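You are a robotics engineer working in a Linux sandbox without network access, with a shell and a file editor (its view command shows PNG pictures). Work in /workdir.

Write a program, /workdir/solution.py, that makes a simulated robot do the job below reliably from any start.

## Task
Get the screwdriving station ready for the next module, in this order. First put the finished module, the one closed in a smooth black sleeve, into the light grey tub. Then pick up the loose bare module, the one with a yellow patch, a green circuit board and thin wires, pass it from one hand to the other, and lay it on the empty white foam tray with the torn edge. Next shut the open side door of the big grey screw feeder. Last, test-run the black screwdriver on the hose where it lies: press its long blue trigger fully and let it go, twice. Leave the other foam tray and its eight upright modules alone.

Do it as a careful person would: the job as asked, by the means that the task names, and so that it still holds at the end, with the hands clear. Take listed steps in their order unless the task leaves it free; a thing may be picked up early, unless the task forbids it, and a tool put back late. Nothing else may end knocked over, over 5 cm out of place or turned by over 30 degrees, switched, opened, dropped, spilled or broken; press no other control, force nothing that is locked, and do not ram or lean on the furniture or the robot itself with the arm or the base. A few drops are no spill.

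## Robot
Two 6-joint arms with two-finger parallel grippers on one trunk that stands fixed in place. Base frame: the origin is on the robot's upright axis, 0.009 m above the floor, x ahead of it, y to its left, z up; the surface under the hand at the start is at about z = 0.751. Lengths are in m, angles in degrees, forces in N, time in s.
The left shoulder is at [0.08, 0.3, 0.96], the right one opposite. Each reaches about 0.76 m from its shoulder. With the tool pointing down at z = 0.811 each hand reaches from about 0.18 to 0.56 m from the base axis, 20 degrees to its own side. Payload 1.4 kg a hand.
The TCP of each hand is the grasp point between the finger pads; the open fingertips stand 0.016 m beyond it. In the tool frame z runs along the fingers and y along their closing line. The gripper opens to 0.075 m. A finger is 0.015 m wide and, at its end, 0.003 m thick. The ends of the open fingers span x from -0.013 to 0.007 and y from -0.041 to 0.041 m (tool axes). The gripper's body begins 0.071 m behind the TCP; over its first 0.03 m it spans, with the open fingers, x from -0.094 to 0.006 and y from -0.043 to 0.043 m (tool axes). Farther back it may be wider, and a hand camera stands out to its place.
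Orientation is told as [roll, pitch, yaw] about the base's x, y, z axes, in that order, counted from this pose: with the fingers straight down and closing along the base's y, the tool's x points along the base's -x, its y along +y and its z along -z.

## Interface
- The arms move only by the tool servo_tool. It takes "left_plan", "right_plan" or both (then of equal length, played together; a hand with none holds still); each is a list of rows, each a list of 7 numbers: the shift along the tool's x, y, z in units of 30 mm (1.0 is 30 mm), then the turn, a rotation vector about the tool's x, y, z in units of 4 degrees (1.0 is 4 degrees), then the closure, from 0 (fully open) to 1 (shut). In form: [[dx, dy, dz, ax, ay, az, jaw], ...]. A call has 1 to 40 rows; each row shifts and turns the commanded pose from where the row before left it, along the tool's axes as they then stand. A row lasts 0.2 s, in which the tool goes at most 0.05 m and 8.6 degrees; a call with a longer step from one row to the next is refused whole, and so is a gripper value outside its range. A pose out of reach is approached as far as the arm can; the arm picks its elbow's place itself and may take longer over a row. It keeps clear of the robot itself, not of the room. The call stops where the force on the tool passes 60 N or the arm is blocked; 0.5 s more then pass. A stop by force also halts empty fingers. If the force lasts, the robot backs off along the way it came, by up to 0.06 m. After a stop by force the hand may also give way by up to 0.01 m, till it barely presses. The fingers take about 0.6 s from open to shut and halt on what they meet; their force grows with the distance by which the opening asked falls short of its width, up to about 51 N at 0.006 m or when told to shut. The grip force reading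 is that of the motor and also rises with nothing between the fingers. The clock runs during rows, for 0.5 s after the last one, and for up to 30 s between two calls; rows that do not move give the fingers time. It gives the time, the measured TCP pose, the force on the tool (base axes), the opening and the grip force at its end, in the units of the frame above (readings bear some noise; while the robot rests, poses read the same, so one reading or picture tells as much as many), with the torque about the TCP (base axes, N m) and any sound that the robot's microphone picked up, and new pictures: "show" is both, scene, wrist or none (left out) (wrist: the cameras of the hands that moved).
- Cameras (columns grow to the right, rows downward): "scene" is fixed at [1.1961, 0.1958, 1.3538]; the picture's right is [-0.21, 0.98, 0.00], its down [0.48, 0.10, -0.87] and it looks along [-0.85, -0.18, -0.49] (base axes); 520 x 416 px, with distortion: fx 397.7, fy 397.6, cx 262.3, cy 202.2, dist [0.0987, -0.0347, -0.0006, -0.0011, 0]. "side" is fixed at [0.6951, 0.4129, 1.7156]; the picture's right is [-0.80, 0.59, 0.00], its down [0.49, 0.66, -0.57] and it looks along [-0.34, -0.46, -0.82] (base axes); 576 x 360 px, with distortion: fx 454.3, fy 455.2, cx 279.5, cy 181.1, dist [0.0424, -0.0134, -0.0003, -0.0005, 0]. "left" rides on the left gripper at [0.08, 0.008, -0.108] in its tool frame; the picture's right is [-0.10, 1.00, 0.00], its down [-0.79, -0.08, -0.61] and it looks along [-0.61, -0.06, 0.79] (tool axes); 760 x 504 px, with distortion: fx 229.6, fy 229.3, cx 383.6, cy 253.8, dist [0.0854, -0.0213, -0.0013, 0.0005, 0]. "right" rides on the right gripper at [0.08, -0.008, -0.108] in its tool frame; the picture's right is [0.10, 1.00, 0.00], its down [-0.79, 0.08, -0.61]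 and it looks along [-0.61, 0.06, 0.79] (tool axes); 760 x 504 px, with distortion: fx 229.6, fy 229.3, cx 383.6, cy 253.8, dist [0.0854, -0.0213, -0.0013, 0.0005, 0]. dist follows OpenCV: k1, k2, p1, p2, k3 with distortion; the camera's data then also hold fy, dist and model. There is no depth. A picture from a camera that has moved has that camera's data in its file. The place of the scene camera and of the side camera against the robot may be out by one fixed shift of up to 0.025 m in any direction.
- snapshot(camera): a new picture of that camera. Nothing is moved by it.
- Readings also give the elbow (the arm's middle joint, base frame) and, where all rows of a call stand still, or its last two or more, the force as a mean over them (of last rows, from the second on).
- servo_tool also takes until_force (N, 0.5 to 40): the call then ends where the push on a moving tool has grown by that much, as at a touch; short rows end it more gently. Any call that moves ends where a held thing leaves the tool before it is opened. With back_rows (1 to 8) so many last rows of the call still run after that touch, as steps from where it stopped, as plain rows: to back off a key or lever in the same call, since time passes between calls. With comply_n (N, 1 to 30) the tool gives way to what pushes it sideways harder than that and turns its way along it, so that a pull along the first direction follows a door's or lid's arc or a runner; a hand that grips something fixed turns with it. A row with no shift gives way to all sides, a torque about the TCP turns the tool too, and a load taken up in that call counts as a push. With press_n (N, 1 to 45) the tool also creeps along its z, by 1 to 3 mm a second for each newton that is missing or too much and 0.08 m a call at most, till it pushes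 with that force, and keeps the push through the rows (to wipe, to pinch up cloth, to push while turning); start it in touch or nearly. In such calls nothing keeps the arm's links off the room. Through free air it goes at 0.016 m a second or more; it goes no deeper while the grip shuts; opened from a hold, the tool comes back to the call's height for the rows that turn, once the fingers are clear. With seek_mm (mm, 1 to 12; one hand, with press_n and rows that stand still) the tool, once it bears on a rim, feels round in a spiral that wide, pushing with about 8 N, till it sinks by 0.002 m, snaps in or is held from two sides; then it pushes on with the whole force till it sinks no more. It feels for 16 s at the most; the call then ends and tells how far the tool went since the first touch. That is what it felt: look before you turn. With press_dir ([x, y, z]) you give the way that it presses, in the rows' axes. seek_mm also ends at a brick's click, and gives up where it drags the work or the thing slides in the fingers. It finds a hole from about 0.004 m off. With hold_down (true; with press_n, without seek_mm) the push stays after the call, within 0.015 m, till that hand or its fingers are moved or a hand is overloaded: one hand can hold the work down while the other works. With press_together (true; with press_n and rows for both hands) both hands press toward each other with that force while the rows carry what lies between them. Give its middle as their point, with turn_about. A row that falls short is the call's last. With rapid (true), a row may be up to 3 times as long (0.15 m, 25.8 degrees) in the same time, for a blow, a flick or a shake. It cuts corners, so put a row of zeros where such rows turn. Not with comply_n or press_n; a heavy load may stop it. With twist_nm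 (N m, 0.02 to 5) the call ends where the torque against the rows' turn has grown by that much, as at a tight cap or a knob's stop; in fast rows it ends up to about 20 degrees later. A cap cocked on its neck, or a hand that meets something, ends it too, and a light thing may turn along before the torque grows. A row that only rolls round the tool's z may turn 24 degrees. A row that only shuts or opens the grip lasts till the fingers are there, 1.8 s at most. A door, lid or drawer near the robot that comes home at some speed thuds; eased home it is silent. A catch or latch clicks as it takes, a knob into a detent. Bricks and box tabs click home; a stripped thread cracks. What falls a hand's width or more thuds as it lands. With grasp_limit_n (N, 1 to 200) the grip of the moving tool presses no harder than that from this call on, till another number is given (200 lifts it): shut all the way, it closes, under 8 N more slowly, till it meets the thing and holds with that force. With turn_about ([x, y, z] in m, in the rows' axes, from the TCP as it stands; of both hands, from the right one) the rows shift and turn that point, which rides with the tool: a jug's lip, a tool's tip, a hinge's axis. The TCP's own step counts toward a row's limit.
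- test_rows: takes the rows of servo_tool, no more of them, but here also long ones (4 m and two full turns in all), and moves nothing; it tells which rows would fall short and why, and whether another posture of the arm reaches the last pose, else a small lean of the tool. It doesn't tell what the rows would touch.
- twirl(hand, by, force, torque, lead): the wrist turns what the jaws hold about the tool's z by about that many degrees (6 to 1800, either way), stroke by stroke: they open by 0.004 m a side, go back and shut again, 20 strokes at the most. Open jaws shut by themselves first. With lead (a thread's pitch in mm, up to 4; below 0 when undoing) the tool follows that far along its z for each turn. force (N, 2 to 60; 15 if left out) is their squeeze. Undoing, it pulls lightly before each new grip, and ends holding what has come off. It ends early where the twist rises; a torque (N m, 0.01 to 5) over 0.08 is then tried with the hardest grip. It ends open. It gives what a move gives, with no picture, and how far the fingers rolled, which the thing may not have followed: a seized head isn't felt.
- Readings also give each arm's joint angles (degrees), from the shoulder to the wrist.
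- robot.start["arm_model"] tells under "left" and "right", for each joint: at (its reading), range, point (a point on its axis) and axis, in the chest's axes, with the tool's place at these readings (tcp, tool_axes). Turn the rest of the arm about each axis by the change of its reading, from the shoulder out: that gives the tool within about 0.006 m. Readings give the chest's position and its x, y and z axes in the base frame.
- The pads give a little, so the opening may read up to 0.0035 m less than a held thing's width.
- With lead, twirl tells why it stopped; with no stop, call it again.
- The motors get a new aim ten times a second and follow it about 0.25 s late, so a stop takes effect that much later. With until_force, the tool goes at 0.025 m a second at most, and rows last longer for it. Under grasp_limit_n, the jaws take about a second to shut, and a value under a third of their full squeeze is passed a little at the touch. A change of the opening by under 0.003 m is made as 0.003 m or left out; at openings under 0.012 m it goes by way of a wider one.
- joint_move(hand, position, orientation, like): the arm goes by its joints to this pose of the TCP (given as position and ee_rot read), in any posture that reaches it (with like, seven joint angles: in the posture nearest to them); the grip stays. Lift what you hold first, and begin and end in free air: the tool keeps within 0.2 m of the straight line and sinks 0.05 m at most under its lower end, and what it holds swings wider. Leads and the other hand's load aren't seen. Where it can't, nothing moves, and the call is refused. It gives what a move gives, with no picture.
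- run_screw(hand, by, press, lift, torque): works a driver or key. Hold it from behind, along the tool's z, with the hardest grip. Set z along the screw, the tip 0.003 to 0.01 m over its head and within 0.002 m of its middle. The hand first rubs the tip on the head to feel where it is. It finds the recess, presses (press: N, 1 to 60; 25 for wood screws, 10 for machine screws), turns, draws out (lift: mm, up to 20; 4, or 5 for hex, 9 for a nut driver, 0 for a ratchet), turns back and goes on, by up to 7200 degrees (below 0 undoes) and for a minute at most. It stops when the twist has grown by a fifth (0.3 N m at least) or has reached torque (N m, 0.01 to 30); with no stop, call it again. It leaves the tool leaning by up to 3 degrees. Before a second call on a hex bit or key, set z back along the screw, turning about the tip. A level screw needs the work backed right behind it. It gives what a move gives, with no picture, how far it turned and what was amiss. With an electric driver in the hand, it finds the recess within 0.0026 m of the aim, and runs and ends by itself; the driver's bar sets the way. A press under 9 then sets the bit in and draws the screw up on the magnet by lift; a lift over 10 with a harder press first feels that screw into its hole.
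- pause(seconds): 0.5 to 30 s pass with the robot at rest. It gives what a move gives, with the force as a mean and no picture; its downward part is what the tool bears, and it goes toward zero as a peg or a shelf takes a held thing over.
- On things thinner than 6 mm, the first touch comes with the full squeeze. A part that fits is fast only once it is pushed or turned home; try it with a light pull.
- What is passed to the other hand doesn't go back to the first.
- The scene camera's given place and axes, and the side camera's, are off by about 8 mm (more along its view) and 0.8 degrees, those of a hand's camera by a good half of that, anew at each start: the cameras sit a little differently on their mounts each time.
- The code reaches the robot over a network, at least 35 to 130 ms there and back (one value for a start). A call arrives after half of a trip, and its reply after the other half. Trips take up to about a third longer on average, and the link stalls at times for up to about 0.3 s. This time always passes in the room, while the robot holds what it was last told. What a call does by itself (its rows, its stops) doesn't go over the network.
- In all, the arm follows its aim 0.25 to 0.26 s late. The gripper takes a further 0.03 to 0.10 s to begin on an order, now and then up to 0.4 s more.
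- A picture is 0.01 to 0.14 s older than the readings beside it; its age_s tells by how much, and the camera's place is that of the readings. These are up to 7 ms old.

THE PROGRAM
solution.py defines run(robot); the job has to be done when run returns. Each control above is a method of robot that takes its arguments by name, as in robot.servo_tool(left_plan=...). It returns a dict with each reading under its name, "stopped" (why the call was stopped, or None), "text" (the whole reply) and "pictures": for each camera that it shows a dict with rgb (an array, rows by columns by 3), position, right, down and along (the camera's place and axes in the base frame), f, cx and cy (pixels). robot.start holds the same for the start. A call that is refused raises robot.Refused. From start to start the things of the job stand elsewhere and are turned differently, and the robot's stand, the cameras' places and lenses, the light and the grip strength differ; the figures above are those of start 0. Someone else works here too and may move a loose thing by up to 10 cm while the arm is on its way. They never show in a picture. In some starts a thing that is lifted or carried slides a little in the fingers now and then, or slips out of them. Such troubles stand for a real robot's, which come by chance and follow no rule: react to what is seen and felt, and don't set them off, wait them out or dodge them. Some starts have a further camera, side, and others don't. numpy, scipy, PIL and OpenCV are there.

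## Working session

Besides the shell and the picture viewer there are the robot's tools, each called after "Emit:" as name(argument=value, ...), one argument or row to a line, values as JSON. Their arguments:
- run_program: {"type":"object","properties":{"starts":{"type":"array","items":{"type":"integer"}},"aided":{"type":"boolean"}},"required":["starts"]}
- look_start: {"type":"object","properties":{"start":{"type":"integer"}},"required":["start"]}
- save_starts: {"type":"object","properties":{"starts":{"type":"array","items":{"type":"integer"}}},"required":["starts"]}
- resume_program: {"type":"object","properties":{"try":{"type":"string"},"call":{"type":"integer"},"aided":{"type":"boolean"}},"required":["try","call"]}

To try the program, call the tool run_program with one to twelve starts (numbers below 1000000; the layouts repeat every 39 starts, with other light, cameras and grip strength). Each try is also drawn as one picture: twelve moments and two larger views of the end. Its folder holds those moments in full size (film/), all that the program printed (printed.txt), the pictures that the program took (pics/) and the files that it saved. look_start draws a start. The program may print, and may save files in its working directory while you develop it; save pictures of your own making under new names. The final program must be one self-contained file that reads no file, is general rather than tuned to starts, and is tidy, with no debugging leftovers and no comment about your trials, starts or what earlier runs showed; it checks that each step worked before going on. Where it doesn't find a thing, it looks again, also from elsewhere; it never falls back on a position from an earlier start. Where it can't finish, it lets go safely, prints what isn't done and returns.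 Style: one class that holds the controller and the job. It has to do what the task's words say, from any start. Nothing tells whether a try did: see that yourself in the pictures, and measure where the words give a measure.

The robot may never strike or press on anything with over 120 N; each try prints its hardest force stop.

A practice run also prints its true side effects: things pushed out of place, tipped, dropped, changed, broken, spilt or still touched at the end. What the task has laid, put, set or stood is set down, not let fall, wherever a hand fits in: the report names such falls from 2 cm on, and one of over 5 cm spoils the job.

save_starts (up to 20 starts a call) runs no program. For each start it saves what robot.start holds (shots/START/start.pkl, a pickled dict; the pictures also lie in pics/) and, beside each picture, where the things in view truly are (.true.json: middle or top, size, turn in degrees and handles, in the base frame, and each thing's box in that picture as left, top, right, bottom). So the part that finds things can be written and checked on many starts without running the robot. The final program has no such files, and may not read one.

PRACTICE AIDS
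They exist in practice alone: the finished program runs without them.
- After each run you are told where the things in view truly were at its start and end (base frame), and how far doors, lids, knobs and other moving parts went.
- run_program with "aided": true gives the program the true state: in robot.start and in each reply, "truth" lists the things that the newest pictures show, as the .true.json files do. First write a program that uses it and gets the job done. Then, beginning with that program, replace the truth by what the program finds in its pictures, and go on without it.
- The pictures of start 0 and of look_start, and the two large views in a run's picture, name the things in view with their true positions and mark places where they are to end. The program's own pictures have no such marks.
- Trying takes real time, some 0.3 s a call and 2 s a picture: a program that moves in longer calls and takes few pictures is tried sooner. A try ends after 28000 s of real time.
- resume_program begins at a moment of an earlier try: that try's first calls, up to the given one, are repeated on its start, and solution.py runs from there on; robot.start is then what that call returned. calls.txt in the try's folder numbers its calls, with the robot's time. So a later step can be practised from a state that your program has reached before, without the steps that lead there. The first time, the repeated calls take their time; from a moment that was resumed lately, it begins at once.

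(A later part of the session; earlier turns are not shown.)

Emit:
run_program(
  starts=[901364,275937,361651,196037,532624,725095,446915,788150],
)

```text
start 901364: the program ran to its end; ended at 368 s after 190 calls; force stops 0; side effects: none; picture: runs/041_start901364/film.png
truly, at the start (base frame, m): sleeved module middle [0.534, -0.003, 0.767], turned -18.0 degrees; pass tub middle [0.387, 0.362, 0.775], turned -95.0 degrees; electronics module middle [0.541, 0.203, 0.768], turned -17.0 degrees; torn foam tray middle [0.762, 0.351, 0.766], turned -124.0 degrees; separator door middle [0.801, 0.111, 0.973], turned to 40.0 degrees (shut 0.0, open 110.0); screwdriver trigger middle [0.709, -0.063, 0.801], turned to -0.0 degrees (shut 0.0, open 3.0); tape strip middle [0.523, 0.28, 0.759], turned -48.0 degrees; round sticker middle [0.514, 0.359, 0.759], turned 22.0 degrees; screwdriver direction switch middle [0.697, -0.123, 0.799], slid to -0.004 (shut -0.004, open 0.004); auto-feed screwdriver middle [0.705, 0.003, 0.781], turned -98.0 degrees
truly, at the end (base frame, m): sleeved module middle [0.386, 0.359, 0.771], turned -1.0 degrees; pass tub middle [0.388, 0.362, 0.775], turned -95.0 degrees; electronics module middle [0.772, 0.356, 0.782], turned 10.0 degrees; torn foam tray middle [0.762, 0.351, 0.766], turned -124.0 degrees; separator door middle [0.823, 0.074, 0.973], turned to 0.0 degrees (shut 0.0, open 110.0); screwdriver trigger middle [0.709, -0.063, 0.801], turned to -0.0 degrees (shut 0.0, open 3.0); module holder middle [0.119, 0.687, 0.775], turned -45.0 degrees; reject tub middle [0.36, 0.748, 0.775], turned -44.0 degrees; round sticker middle [0.514, 0.359, 0.759], turned 22.0 degrees; tape strip middle [0.523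, 0.28, 0.759], turned -48.0 degrees
truly, parts that move: separator door turns from 0 (shut) to 110 (open) degrees: 40 at the start, 0 to 40 on the way, 0 at the end; screwdriver trigger turns from 0 (shut) to 3 (open) degrees: -0 at the start, -0 to 3.4 on the way, -0 at the end; screwdriver direction switch slides from -4 (shut) to 4 (open) mm: -4 at the start, -4 to -4 on the way, -4 at the end; manual feed button slides from 0 (shut) to 2 (open) mm: -0 at the start, -0 to -0 on the way, -0 at the end; change bit button slides from 0 (shut) to 2 (open) mm: -0 at the start, -0 to -0 on the way, -0 at the end; vibration dial turns from -110 (shut) to 110 (open) degrees: 0 at the start, 0 to 0 on the way, -0 at the end; hopper lid turns from 0 (shut) to 108 (open) degrees: -0 at the start, -0 to -0 on the way, -0 at the end; counter reset button slides from 0 (shut) to 2 (open) mm: -0 at the start, -0 to -0 on the way, -0 at the end
The job is done.

start 275937: the program ran to its end; ended at 335 s after 167 calls; force stops 0; side effects: none; picture: runs/041_start275937/film.png
truly, at the start (base frame, m): sleeved module middle [0.333, -0.191, 0.772], turned -64.0 degrees; pass tub middle [0.534, 0.099, 0.78], turned -95.0 degrees; electronics module middle [0.275, -0.109, 0.773], turned -16.0 degrees; torn foam tray middle [0.702, -0.065, 0.771], turned 120.0 degrees; separator door middle [0.6, -0.308, 0.978], turned to 40.0 degrees (shut 0.0, open 110.0); screwdriver trigger middle [0.41, -0.36, 0.807], turned to -0.0 degrees (shut 0.0, open 3.0); screwdriver direction switch middle [0.358, -0.393, 0.804], slid to -0.004 (shut -0.004, open 0.004); auto-feed screwdriver middle [0.455, -0.312, 0.786], turned -144.0 degrees; clear screw tube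 middle [0.471, -0.36, 0.827]; screwdriver hose bundle middle [0.467, -0.482, 0.772]; round sticker middle [0.582, 0.071, 0.764], turned -24.0 degrees; module holder middle [0.549, 0.584, 0.78], turned -91.0 degrees; tape strip middle [0.531, 0.011, 0.764], turned -95.0 degrees; vibration dial middle [0.575, -0.416, 1.072], turned to 0.0 degrees (shut -110.0, open 110.0); feeder power switch middle [0.544, -0.484, 1.079], turned to 24.0 degrees (shut -24.0, open 24.0); screw feeder middle [0.677, -0.469, 0.914], turned -177.0 degrees
truly, at the end (base frame, m): sleeved module middle [0.526, 0.101, 0.776], turned -10.0 degrees; pass tub middle [0.534, 0.099, 0.78], turned -95.0 degrees; electronics module middle [0.707, -0.061, 0.787], turned 3.0 degrees; torn foam tray middle [0.702, -0.065, 0.771], turned 120.0 degrees; separator door middle [0.588, -0.349, 0.978], turned to 0.0 degrees (shut 0.0, open 110.0); screwdriver trigger middle [0.41, -0.36, 0.807], turned to -0.0 degrees (shut 0.0, open 3.0); screwdriver direction switch middle [0.358, -0.393, 0.804], slid to -0.004 (shut -0.004, open 0.004); clear screw tube middle [0.471, -0.36, 0.827]; screwdriver hose bundle middle [0.467, -0.482, 0.772]; auto-feed screwdriver middle [0.455, -0.312, 0.786], turned -144.0 degrees; feeder power switch middle [0.544, -0.484, 1.079], turned to 24.0 degrees (shut -24.0, open 24.0); vibration dial middle [0.575, -0.416, 1.072], turned to -0.0 degrees (shut -110.0, open 110.0); counter reset button middle [0.612, -0.476, 1.066], slid to -0.0 (shut 0.0, open 0.002); screw feeder middle [0.677, -0.469, 0.914], turned -177.0 degrees
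truly, parts that move: separator door turns from 0 (shut) to 110 (open) degrees: 40 at the start, 0 to 40 on the way, 0 at the end; screwdriver trigger turns from 0 (shut) to 3 (open) degrees: -0 at the start, -0 to 3.4 on the way, -0 at the end; screwdriver direction switch slides from -4 (shut) to 4 (open) mm: -4 at the start, -4 to -4 on the way, -4 at the end; vibration dial turns from -110 (shut) to 110 (open) degrees: 0 at the start, 0 to 0 on the way, -0 at the end; feeder power switch turns from -24 (shut) to 24 (open) degrees: 24 at the start, 24 to 24 on the way, 24 at the end; counter reset button slides from 0 (shut) to 2 (open) mm: -0 at the start, -0 to -0 on the way, -0 at the end; manual feed button slides from 0 (shut) to 2 (open) mm: -0 at the start, -0 to -0 on the way, -0 at the end; change bit button slides from 0 (shut) to 2 (open) mm: -0 at the start, -0 to -0 on the way, -0 at the end
The job is done.

start 361651: the program ran to its end; ended at 318 s after 160 calls; force stops 0; side effects: none; picture: runs/041_start361651/film.png
truly, at the start (base frame, m): sleeved module middle [0.425, -0.183, 0.776], turned -61.0 degrees; pass tub middle [0.625, 0.095, 0.786], turned -157.0 degrees; electronics module middle [0.459, -0.074, 0.776], turned 150.0 degrees; torn foam tray middle [0.704, -0.127, 0.775], turned -95.0 degrees; separator door middle [0.702, -0.278, 0.982], turned to 48.1 degrees (shut 0.0, open 110.0); screwdriver trigger middle [0.51, -0.347, 0.81], turned to -0.0 degrees (shut 0.0, open 3.0); screwdriver direction switch middle [0.46, -0.382, 0.807], slid to -0.004 (shut -0.004, open 0.004); auto-feed screwdriver middle [0.552, -0.296, 0.789], turned -141.0 degrees; clear screw tube middle [0.571, -0.343, 0.83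]; screwdriver hose bundle middle [0.573, -0.453, 0.775]; vibration dial middle [0.677, -0.394, 1.076], turned to 0.0 degrees (shut -110.0, open 110.0); feeder power switch middle [0.65, -0.464, 1.082], turned to 24.0 degrees (shut -24.0, open 24.0); tape strip middle [0.613, 0.03, 0.768], turned -92.0 degrees; module holder middle [0.602, 0.603, 0.783], turned -88.0 degrees; screw feeder middle [0.782, -0.442, 0.918], turned -175.0 degrees; counter reset button middle [0.718, -0.452, 1.069], slid to -0.0 (shut 0.0, open 0.002)
truly, at the end (base frame, m): sleeved module middle [0.63, 0.092, 0.781], turned -70.0 degrees; pass tub middle [0.63, 0.095, 0.786], turned -157.0 degrees; electronics module middle [0.716, -0.113, 0.79], turned 22.0 degrees; torn foam tray middle [0.704, -0.127, 0.775], turned -95.0 degrees; separator door middle [0.687, -0.327, 0.982], turned to 0.0 degrees (shut 0.0, open 110.0); screwdriver trigger middle [0.51, -0.347, 0.81], turned to -0.0 degrees (shut 0.0, open 3.0); screwdriver direction switch middle [0.46, -0.381, 0.807], slid to -0.004 (shut -0.004, open 0.004); auto-feed screwdriver middle [0.552, -0.296, 0.789], turned -141.0 degrees; clear screw tube middle [0.571, -0.343, 0.831]; screwdriver hose bundle middle [0.573, -0.453, 0.775]; feeder power switch middle [0.65, -0.464, 1.082], turned to 24.0 degrees (shut -24.0, open 24.0)
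truly, parts that move: separator door turns from 0 (shut) to 110 (open) degrees: 48.1 at the start, 0 to 48.1 on the way, 0 at the end; screwdriver trigger turns from 0 (shut) to 3 (open) degrees: -0 at the start, -0 to 3.4 on the way, -0 at the end; screwdriver direction switch slides from -4 (shut) to 4 (open) mm: -4 at the start, -4 to -4 on the way, -4 at the end; vibration dial turns from -110 (shut) to 110 (open) degrees: 0 at the start, 0 to 0 on the way, -0 at the end; feeder power switch turns from -24 (shut) to 24 (open) degrees: 24 at the start, 24 to 24 on the way, 24 at the end; counter reset button slides from 0 (shut) to 2 (open) mm: -0 at the start, -0 to -0 on the way, -0 at the end; manual feed button slides from 0 (shut) to 2 (open) mm: -0 at the start, -0 to -0 on the way, -0 at the end; change bit button slides from 0 (shut) to 2 (open) mm: -0 at the start, -0 to -0 on the way, -0 at the end
The job is done.

start 196037: the program ran to its end; ended at 319 s after 156 calls; force stops 0; side effects: none; picture: runs/041_start196037/film.png
truly, at the start (base frame, m): sleeved module middle [0.416, -0.11, 0.768], turned -55.0 degrees; pass tub middle [0.513, 0.253, 0.777], turned -48.0 degrees; electronics module middle [0.356, -0.036, 0.768], turned 19.0 degrees; torn foam tray middle [0.711, 0.09, 0.766], turned -63.0 degrees; separator door middle [0.695, -0.186, 0.973], turned to 35.0 degrees (shut 0.0, open 110.0); screwdriver trigger middle [0.519, -0.263, 0.802], turned to -0.0 degrees (shut 0.0, open 3.0); screwdriver direction switch middle [0.473, -0.303, 0.799], slid to -0.004 (shut -0.004, open 0.004); auto-feed screwdriver middle [0.555, -0.208, 0.781], turned -135.0 degrees; clear screw tube middle [0.579, -0.253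, 0.822]; screwdriver hose bundle middle [0.603, -0.375, 0.766]; round sticker middle [0.618, 0.191, 0.759], turned -15.0 degrees; tape strip middle [0.578, 0.123, 0.759], turned -85.0 degrees; feeder power switch middle [0.671, -0.364, 1.074], turned to 24.0 degrees (shut -24.0, open 24.0); vibration dial middle [0.69, -0.291, 1.067], turned to 0.0 degrees (shut -110.0, open 110.0); screw feeder middle [0.799, -0.327, 0.909], turned -168.0 degrees; counter reset button middle [0.737, -0.345, 1.061], slid to -0.0 (shut 0.0, open 0.002)
truly, at the end (base frame, m): sleeved module middle [0.514, 0.254, 0.772], turned 40.0 degrees; pass tub middle [0.513, 0.253, 0.777], turned -48.0 degrees; electronics module middle [0.723, 0.1, 0.782], turned -8.0 degrees; torn foam tray middle [0.711, 0.09, 0.766], turned -63.0 degrees; separator door middle [0.692, -0.223, 0.973], turned to -0.0 degrees (shut 0.0, open 110.0); screwdriver trigger middle [0.519, -0.263, 0.802], turned to -0.0 degrees (shut 0.0, open 3.0); screwdriver direction switch middle [0.473, -0.303, 0.799], slid to -0.004 (shut -0.004, open 0.004); screwdriver hose bundle middle [0.603, -0.375, 0.766]
truly, parts that move: separator door turns from 0 (shut) to 110 (open) degrees: 35 at the start, -0 to 35 on the way, -0 at the end; screwdriver trigger turns from 0 (shut) to 3 (open) degrees: -0 at the start, -0 to 3.4 on the way, -0 at the end; screwdriver direction switch slides from -4 (shut) to 4 (open) mm: -4 at the start, -4 to -4 on the way, -4 at the end; feeder power switch turns from -24 (shut) to 24 (open) degrees: 24 at the start, 24 to 24 on the way, 24 at the end; vibration dial turns from -110 (shut) to 110 (open) degrees: 0 at the start, 0 to 0 on the way, -0 at the end; counter reset button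 slides from 0 (shut) to 2 (open) mm: -0 at the start, -0 to -0 on the way, -0 at the end; manual feed button slides from 0 (shut) to 2 (open) mm: -0 at the start, -0 to -0 on the way, -0 at the end; change bit button slides from 0 (shut) to 2 (open) mm: -0 at the start, -0 to -0 on the way, -0 at the end
The job is done.

start 532624: the program ran to its end; ended at 290 s after 144 calls; force stops 0; side effects: none; picture: runs/041_start532624/film.png
truly, at the start (base frame, m): sleeved module middle [0.339, -0.131, 0.775], turned -66.0 degrees; pass tub middle [0.397, 0.166, 0.783], turned 99.0 degrees; electronics module middle [0.336, 0.046, 0.775], turned 109.0 degrees; torn foam tray middle [0.619, 0.021, 0.773], turned 151.0 degrees; separator door middle [0.599, -0.26, 0.98], turned to 36.6 degrees (shut 0.0, open 110.0); screwdriver trigger middle [0.41, -0.302, 0.809], turned to -0.0 degrees (shut 0.0, open 3.0); screwdriver direction switch middle [0.357, -0.333, 0.806], slid to -0.004 (shut -0.004, open 0.004); auto-feed screwdriver middle [0.456, -0.256, 0.788], turned -146.0 degrees; clear screw tube middle [0.471, -0.304, 0.829]; screwdriver hose bundle middle [0.463, -0.429, 0.774]; round sticker middle [0.597, 0.123, 0.766], turned -26.0 degrees; tape strip middle [0.544, 0.064, 0.766], turned -97.0 degrees; feeder power switch middle [0.539, -0.431, 1.081], turned to 24.0 degrees (shut -24.0, open 24.0); vibration dial middle [0.572, -0.364, 1.074], turned to 0.0 degrees (shut -110.0, open 110.0); screw feeder middle [0.672, -0.421, 0.916], turned -180.0 degrees; module holder middle [0.583, 0.636, 0.782], turned -93.0 degrees
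truly, at the end (base frame, m): sleeved module middle [0.396, 0.168, 0.778], turned 10.0 degrees; pass tub middle [0.397, 0.166, 0.783], turned 99.0 degrees; electronics module middle [0.619, 0.029, 0.787], turned 36.0 degrees; torn foam tray middle [0.619, 0.021, 0.773], turned 151.0 degrees; separator door middle [0.587, -0.298, 0.98], turned to -0.0 degrees (shut 0.0, open 110.0); screwdriver trigger middle [0.41, -0.302, 0.809], turned to -0.0 degrees (shut 0.0, open 3.0); screwdriver direction switch middle [0.357, -0.333, 0.806], slid to -0.004 (shut -0.004, open 0.004); screwdriver hose bundle middle [0.463, -0.429, 0.774]; feeder power switch middle [0.539, -0.431, 1.081], turned to 24.0 degrees (shut -24.0, open 24.0); clear screw tube middle [0.471, -0.304, 0.829]; auto-feed screwdriver middle [0.456, -0.256, 0.788], turned -146.0 degrees; vibration dial middle [0.572, -0.364, 1.074], turned to -0.0 degrees (shut -110.0, open 110.0); counter reset button middle [0.607, -0.426, 1.068], slid to -0.0 (shut 0.0, open 0.002)
truly, parts that move: separator door turns from 0 (shut) to 110 (open) degrees: 36.6 at the start, -0 to 36.6 on the way, -0 at the end; screwdriver trigger turns from 0 (shut) to 3 (open) degrees: -0 at the start, -0 to 3.4 on the way, -0 at the end; screwdriver direction switch slides from -4 (shut) to 4 (open) mm: -4 at the start, -4 to -4 on the way, -4 at the end; feeder power switch turns from -24 (shut) to 24 (open) degrees: 24 at the start, 24 to 24 on the way, 24 at the end; vibration dial turns from -110 (shut) to 110 (open) degrees: 0 at the start, 0 to 0 on the way, -0 at the end; manual feed button slides from 0 (shut) to 2 (open) mm: -0 at the start, -0 to -0 on the way, -0 at the end; change bit button slides from 0 (shut) to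 2 (open) mm: -0 at the start, -0 to -0 on the way, -0 at the end; counter reset button slides from 0 (shut) to 2 (open) mm: -0 at the start, -0 to -0 on the way, -0 at the end
The job is done.

start 725095: the program ran to its end; ended at 273 s after 138 calls; force stops 0; side effects: none; picture: runs/041_start725095/film.png
truly, at the start (base frame, m): sleeved module middle [0.337, -0.123, 0.771], turned -62.0 degrees; pass tub middle [0.445, 0.222, 0.78], turned 165.0 degrees; electronics module middle [0.226, 0.012, 0.772], turned 104.0 degrees; torn foam tray middle [0.621, 0.05, 0.77], turned -159.0 degrees; separator door middle [0.61, -0.224, 0.977], turned to 43.3 degrees (shut 0.0, open 110.0); screwdriver trigger middle [0.421, -0.288, 0.805], turned to -0.0 degrees (shut 0.0, open 3.0); screwdriver direction switch middle [0.371, -0.322, 0.803], slid to -0.004 (shut -0.004, open 0.004); auto-feed screwdriver middle [0.463, -0.238, 0.785], turned -142.0 degrees; clear screw tube middle [0.482, -0.285, 0.826]; screwdriver hose bundle middle [0.492, -0.398, 0.77]; round sticker middle [0.574, 0.151, 0.763], turned -22.0 degrees; tape strip middle [0.526, 0.088, 0.763], turned -92.0 degrees; feeder power switch middle [0.56, -0.406, 1.078], turned to 24.0 degrees (shut -24.0, open 24.0); vibration dial middle [0.588, -0.336, 1.071], turned to 0.0 degrees (shut -110.0, open 110.0); screw feeder middle [0.692, -0.384, 0.913], turned -175.0 degrees; counter reset button middle [0.628, -0.395, 1.064], slid to -0.0 (shut 0.0, open 0.002)
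truly, at the end (base frame, m): sleeved module middle [0.444, 0.224, 0.775], turned 70.0 degrees; pass tub middle [0.445, 0.222, 0.78], turned 165.0 degrees; electronics module middle [0.623, 0.055, 0.786], turned 52.0 degrees; torn foam tray middle [0.621, 0.05, 0.77], turned -159.0 degrees; separator door middle [0.598, -0.269, 0.977], turned to -0.0 degrees (shut 0.0, open 110.0); screwdriver trigger middle [0.421, -0.288, 0.805], turned to -0.0 degrees (shut 0.0, open 3.0); screwdriver direction switch middle [0.371, -0.322, 0.803], slid to -0.004 (shut -0.004, open 0.004); screwdriver hose bundle middle [0.492, -0.398, 0.77]; clear screw tube middle [0.482, -0.285, 0.826]; feeder power switch middle [0.56, -0.406, 1.078], turned to 24.0 degrees (shut -24.0, open 24.0); auto-feed screwdriver middle [0.463, -0.238, 0.785], turned -142.0 degrees; vibration dial middle [0.588, -0.336, 1.071], turned to -0.0 degrees (shut -110.0, open 110.0); module holder middle [0.519, 0.662, 0.777], turned -89.0 degrees; counter reset button middle [0.628, -0.395, 1.064], slid to -0.0 (shut 0.0, open 0.002)
truly, parts that move: separator door turns from 0 (shut) to 110 (open) degrees: 43.3 at the start, -0 to 43.3 on the way, -0 at the end; screwdriver trigger turns from 0 (shut) to 3 (open) degrees: -0 at the start, -0 to 3.4 on the way, -0 at the end; screwdriver direction switch slides from -4 (shut) to 4 (open) mm: -4 at the start, -4 to -4 on the way, -4 at the end; feeder power switch turns from -24 (shut) to 24 (open) degrees: 24 at the start, 24 to 24 on the way, 24 at the end; vibration dial turns from -110 (shut) to 110 (open) degrees: 0 at the start, 0 to 0 on the way, -0 at the end; counter reset button slides from 0 (shut) to 2 (open) mm: -0 at the start, -0 to -0 on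 the way, -0 at the end; manual feed button slides from 0 (shut) to 2 (open) mm: -0 at the start, -0 to -0 on the way, -0 at the end; change bit button slides from 0 (shut) to 2 (open) mm: -0 at the start, -0 to -0 on the way, -0 at the end
The job is done.

start 446915: the program ran to its end; ended at 326 s after 167 calls; force stops 0; side effects: none; picture: runs/041_start446915/film.png
truly, at the start (base frame, m): sleeved module middle [0.323, -0.172, 0.777], turned -59.0 degrees; pass tub middle [0.321, 0.17, 0.785], turned 4.0 degrees; electronics module middle [0.29, -0.064, 0.777], turned -13.0 degrees; torn foam tray middle [0.712, -0.112, 0.775], turned -66.0 degrees; separator door middle [0.595, -0.269, 0.982], turned to 33.6 degrees (shut 0.0, open 110.0); screwdriver trigger middle [0.414, -0.332, 0.811], turned to -0.0 degrees (shut 0.0, open 3.0); auto-feed screwdriver middle [0.454, -0.28, 0.79], turned -139.0 degrees; clear screw tube middle [0.475, -0.326, 0.831]; screwdriver hose bundle middle [0.494, -0.433, 0.776]; round sticker middle [0.547, 0.113, 0.768], turned -19.0 degrees; tape strip middle [0.501, 0.048, 0.768], turned -90.0 degrees; module holder middle [0.468, 0.621, 0.784], turned -86.0 degrees; vibration dial middle [0.583, -0.373, 1.076], turned to 0.0 degrees (shut -110.0, open 110.0); feeder power switch middle [0.558, -0.444, 1.083], turned to 24.0 degrees (shut -24.0, open 24.0); reject tub middle [0.689, 0.507, 0.785], turned -85.0 degrees; screw feeder middle [0.689, -0.416, 0.918], turned -172.0 degrees
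truly, at the end (base frame, m): sleeved module middle [0.32, 0.172, 0.781], turned -90.0 degrees; pass tub middle [0.321, 0.17, 0.785], turned 4.0 degrees; electronics module middle [0.721, -0.105, 0.791], turned -10.0 degrees; torn foam tray middle [0.712, -0.112, 0.775], turned -66.0 degrees; separator door middle [0.59, -0.305, 0.982], turned to 0.0 degrees (shut 0.0, open 110.0); screwdriver trigger middle [0.414, -0.332, 0.811], turned to -0.0 degrees (shut 0.0, open 3.0); screwdriver direction switch middle [0.365, -0.369, 0.808], slid to -0.004 (shut -0.004, open 0.004); clear screw tube middle [0.475, -0.326, 0.831]; auto-feed screwdriver middle [0.454, -0.28, 0.79], turned -139.0 degrees; screwdriver hose bundle middle [0.494, -0.433, 0.776]; feeder power switch middle [0.558, -0.444, 1.083], turned to 24.0 degrees (shut -24.0, open 24.0); module holder middle [0.468, 0.621, 0.784], turned -86.0 degrees; vibration dial middle [0.583, -0.373, 1.076], turned to -0.0 degrees (shut -110.0, open 110.0); counter reset button middle [0.626, -0.429, 1.07], slid to -0.0 (shut 0.0, open 0.002)
truly, parts that move: separator door turns from 0 (shut) to 110 (open) degrees: 33.6 at the start, 0 to 33.6 on the way, 0 at the end; screwdriver trigger turns from 0 (shut) to 3 (open) degrees: -0 at the start, -0 to 3.4 on the way, -0 at the end; vibration dial turns from -110 (shut) to 110 (open) degrees: 0 at the start, 0 to 0 on the way, -0 at the end; feeder power switch turns from -24 (shut) to 24 (open) degrees: 24 at the start, 24 to 24 on the way, 24 at the end; counter reset button slides from 0 (shut) to 2 (open) mm: -0 at the start, -0 to -0 on the way, -0 at the end; manual feed button slides from 0 (shut) to 2 (open) mm: -0 at the start, -0 to -0 on the way, -0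 at the end; screwdriver direction switch slides from -4 (shut) to 4 (open) mm: -4 at the start, -4 to -4 on the way, -4 at the end; change bit button slides from 0 (shut) to 2 (open) mm: -0 at the start, -0 to -0 on the way, -0 at the end
The job is done.

start 788150: the program ran to its end; ended at 280 s after 139 calls; force stops 0; side effects: none; picture: runs/041_start788150/film.png
truly, at the start (base frame, m): sleeved module middle [0.369, -0.101, 0.775], turned -54.0 degrees; pass tub middle [0.34, 0.196, 0.784], turned -55.0 degrees; electronics module middle [0.326, 0.027, 0.775], turned 86.0 degrees; torn foam tray middle [0.69, 0.077, 0.774], turned -157.0 degrees; separator door middle [0.65, -0.174, 0.981], turned to 33.9 degrees (shut 0.0, open 110.0); screwdriver trigger middle [0.475, -0.253, 0.809], turned to -0.0 degrees (shut 0.0, open 3.0); screwdriver direction switch middle [0.43, -0.294, 0.806], slid to -0.004 (shut -0.004, open 0.004); clear screw tube middle [0.535, -0.242, 0.83]; auto-feed screwdriver middle [0.51, -0.198, 0.788], turned -134.0 degrees; screwdriver hose bundle middle [0.563, -0.349, 0.774]; round sticker middle [0.567, 0.202, 0.767], turned -14.0 degrees; tape strip middle [0.528, 0.134, 0.767], turned -84.0 degrees; feeder power switch middle [0.629, -0.351, 1.081], turned to 24.0 degrees (shut -24.0, open 24.0); vibration dial middle [0.647, -0.278, 1.075], turned to 0.0 degrees (shut -110.0, open 110.0); screw feeder middle [0.757, -0.312, 0.917], turned -167.0 degrees; counter reset button middle [0.695, -0.331, 1.068], slid to -0.0 (shut 0.0, open 0.002)
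truly, at the end (base frame, m): sleeved module middle [0.338, 0.201, 0.779], turned 41.0 degrees; pass tub middle [0.34, 0.196, 0.784], turned -55.0 degrees; electronics module middle [0.684, 0.081, 0.789], turned 45.0 degrees; torn foam tray middle [0.69, 0.077, 0.774], turned -157.0 degrees; separator door middle [0.648, -0.21, 0.981], turned to 0.0 degrees (shut 0.0, open 110.0); screwdriver trigger middle [0.475, -0.253, 0.809], turned to -0.0 degrees (shut 0.0, open 3.0); screwdriver direction switch middle [0.43, -0.294, 0.807], slid to -0.004 (shut -0.004, open 0.004); module holder middle [0.443, 0.701, 0.783], turned -81.0 degrees; clear screw tube middle [0.535, -0.242, 0.83]; screwdriver hose bundle middle [0.563, -0.349, 0.774]; auto-feed screwdriver middle [0.51, -0.198, 0.788], turned -134.0 degrees; feeder power switch middle [0.629, -0.351, 1.081], turned to 24.0 degrees (shut -24.0, open 24.0)
truly, parts that move: separator door turns from 0 (shut) to 110 (open) degrees: 33.9 at the start, -0 to 33.9 on the way, 0 at the end; screwdriver trigger turns from 0 (shut) to 3 (open) degrees: -0 at the start, -0 to 3.4 on the way, -0 at the end; screwdriver direction switch slides from -4 (shut) to 4 (open) mm: -4 at the start, -4 to -4 on the way, -4 at the end; feeder power switch turns from -24 (shut) to 24 (open) degrees: 24 at the start, 24 to 24 on the way, 24 at the end; vibration dial turns from -110 (shut) to 110 (open) degrees: 0 at the start, 0 to 0 on the way, -0 at the end; counter reset button slides from 0 (shut) to 2 (open) mm: -0 at the start, -0 to -0 on the way, -0 at the end; manual feed button slides from 0 (shut) to 2 (open) mm: -0 at the start, -0 to -0 on the way, -0 at the end; change bit button slides from 0 (shut) to 2 (open) mm: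 -0 at the start, -0 to -0 on the way, -0 at the end
The job is done.
```

```bash
cd /workdir && md5sum solution.py && wc -l solution.py && ls runs | tail -12
```

```text
fcc0ce0f38785b551f8d2352e810cb70  solution.py
1811 solution.py
040_start3073
040_start3089
040_start3092
040_start510
041_start196037
041_start275937
041_start361651
041_start446915
041_start532624
041_start725095
041_start788150
041_start901364
```

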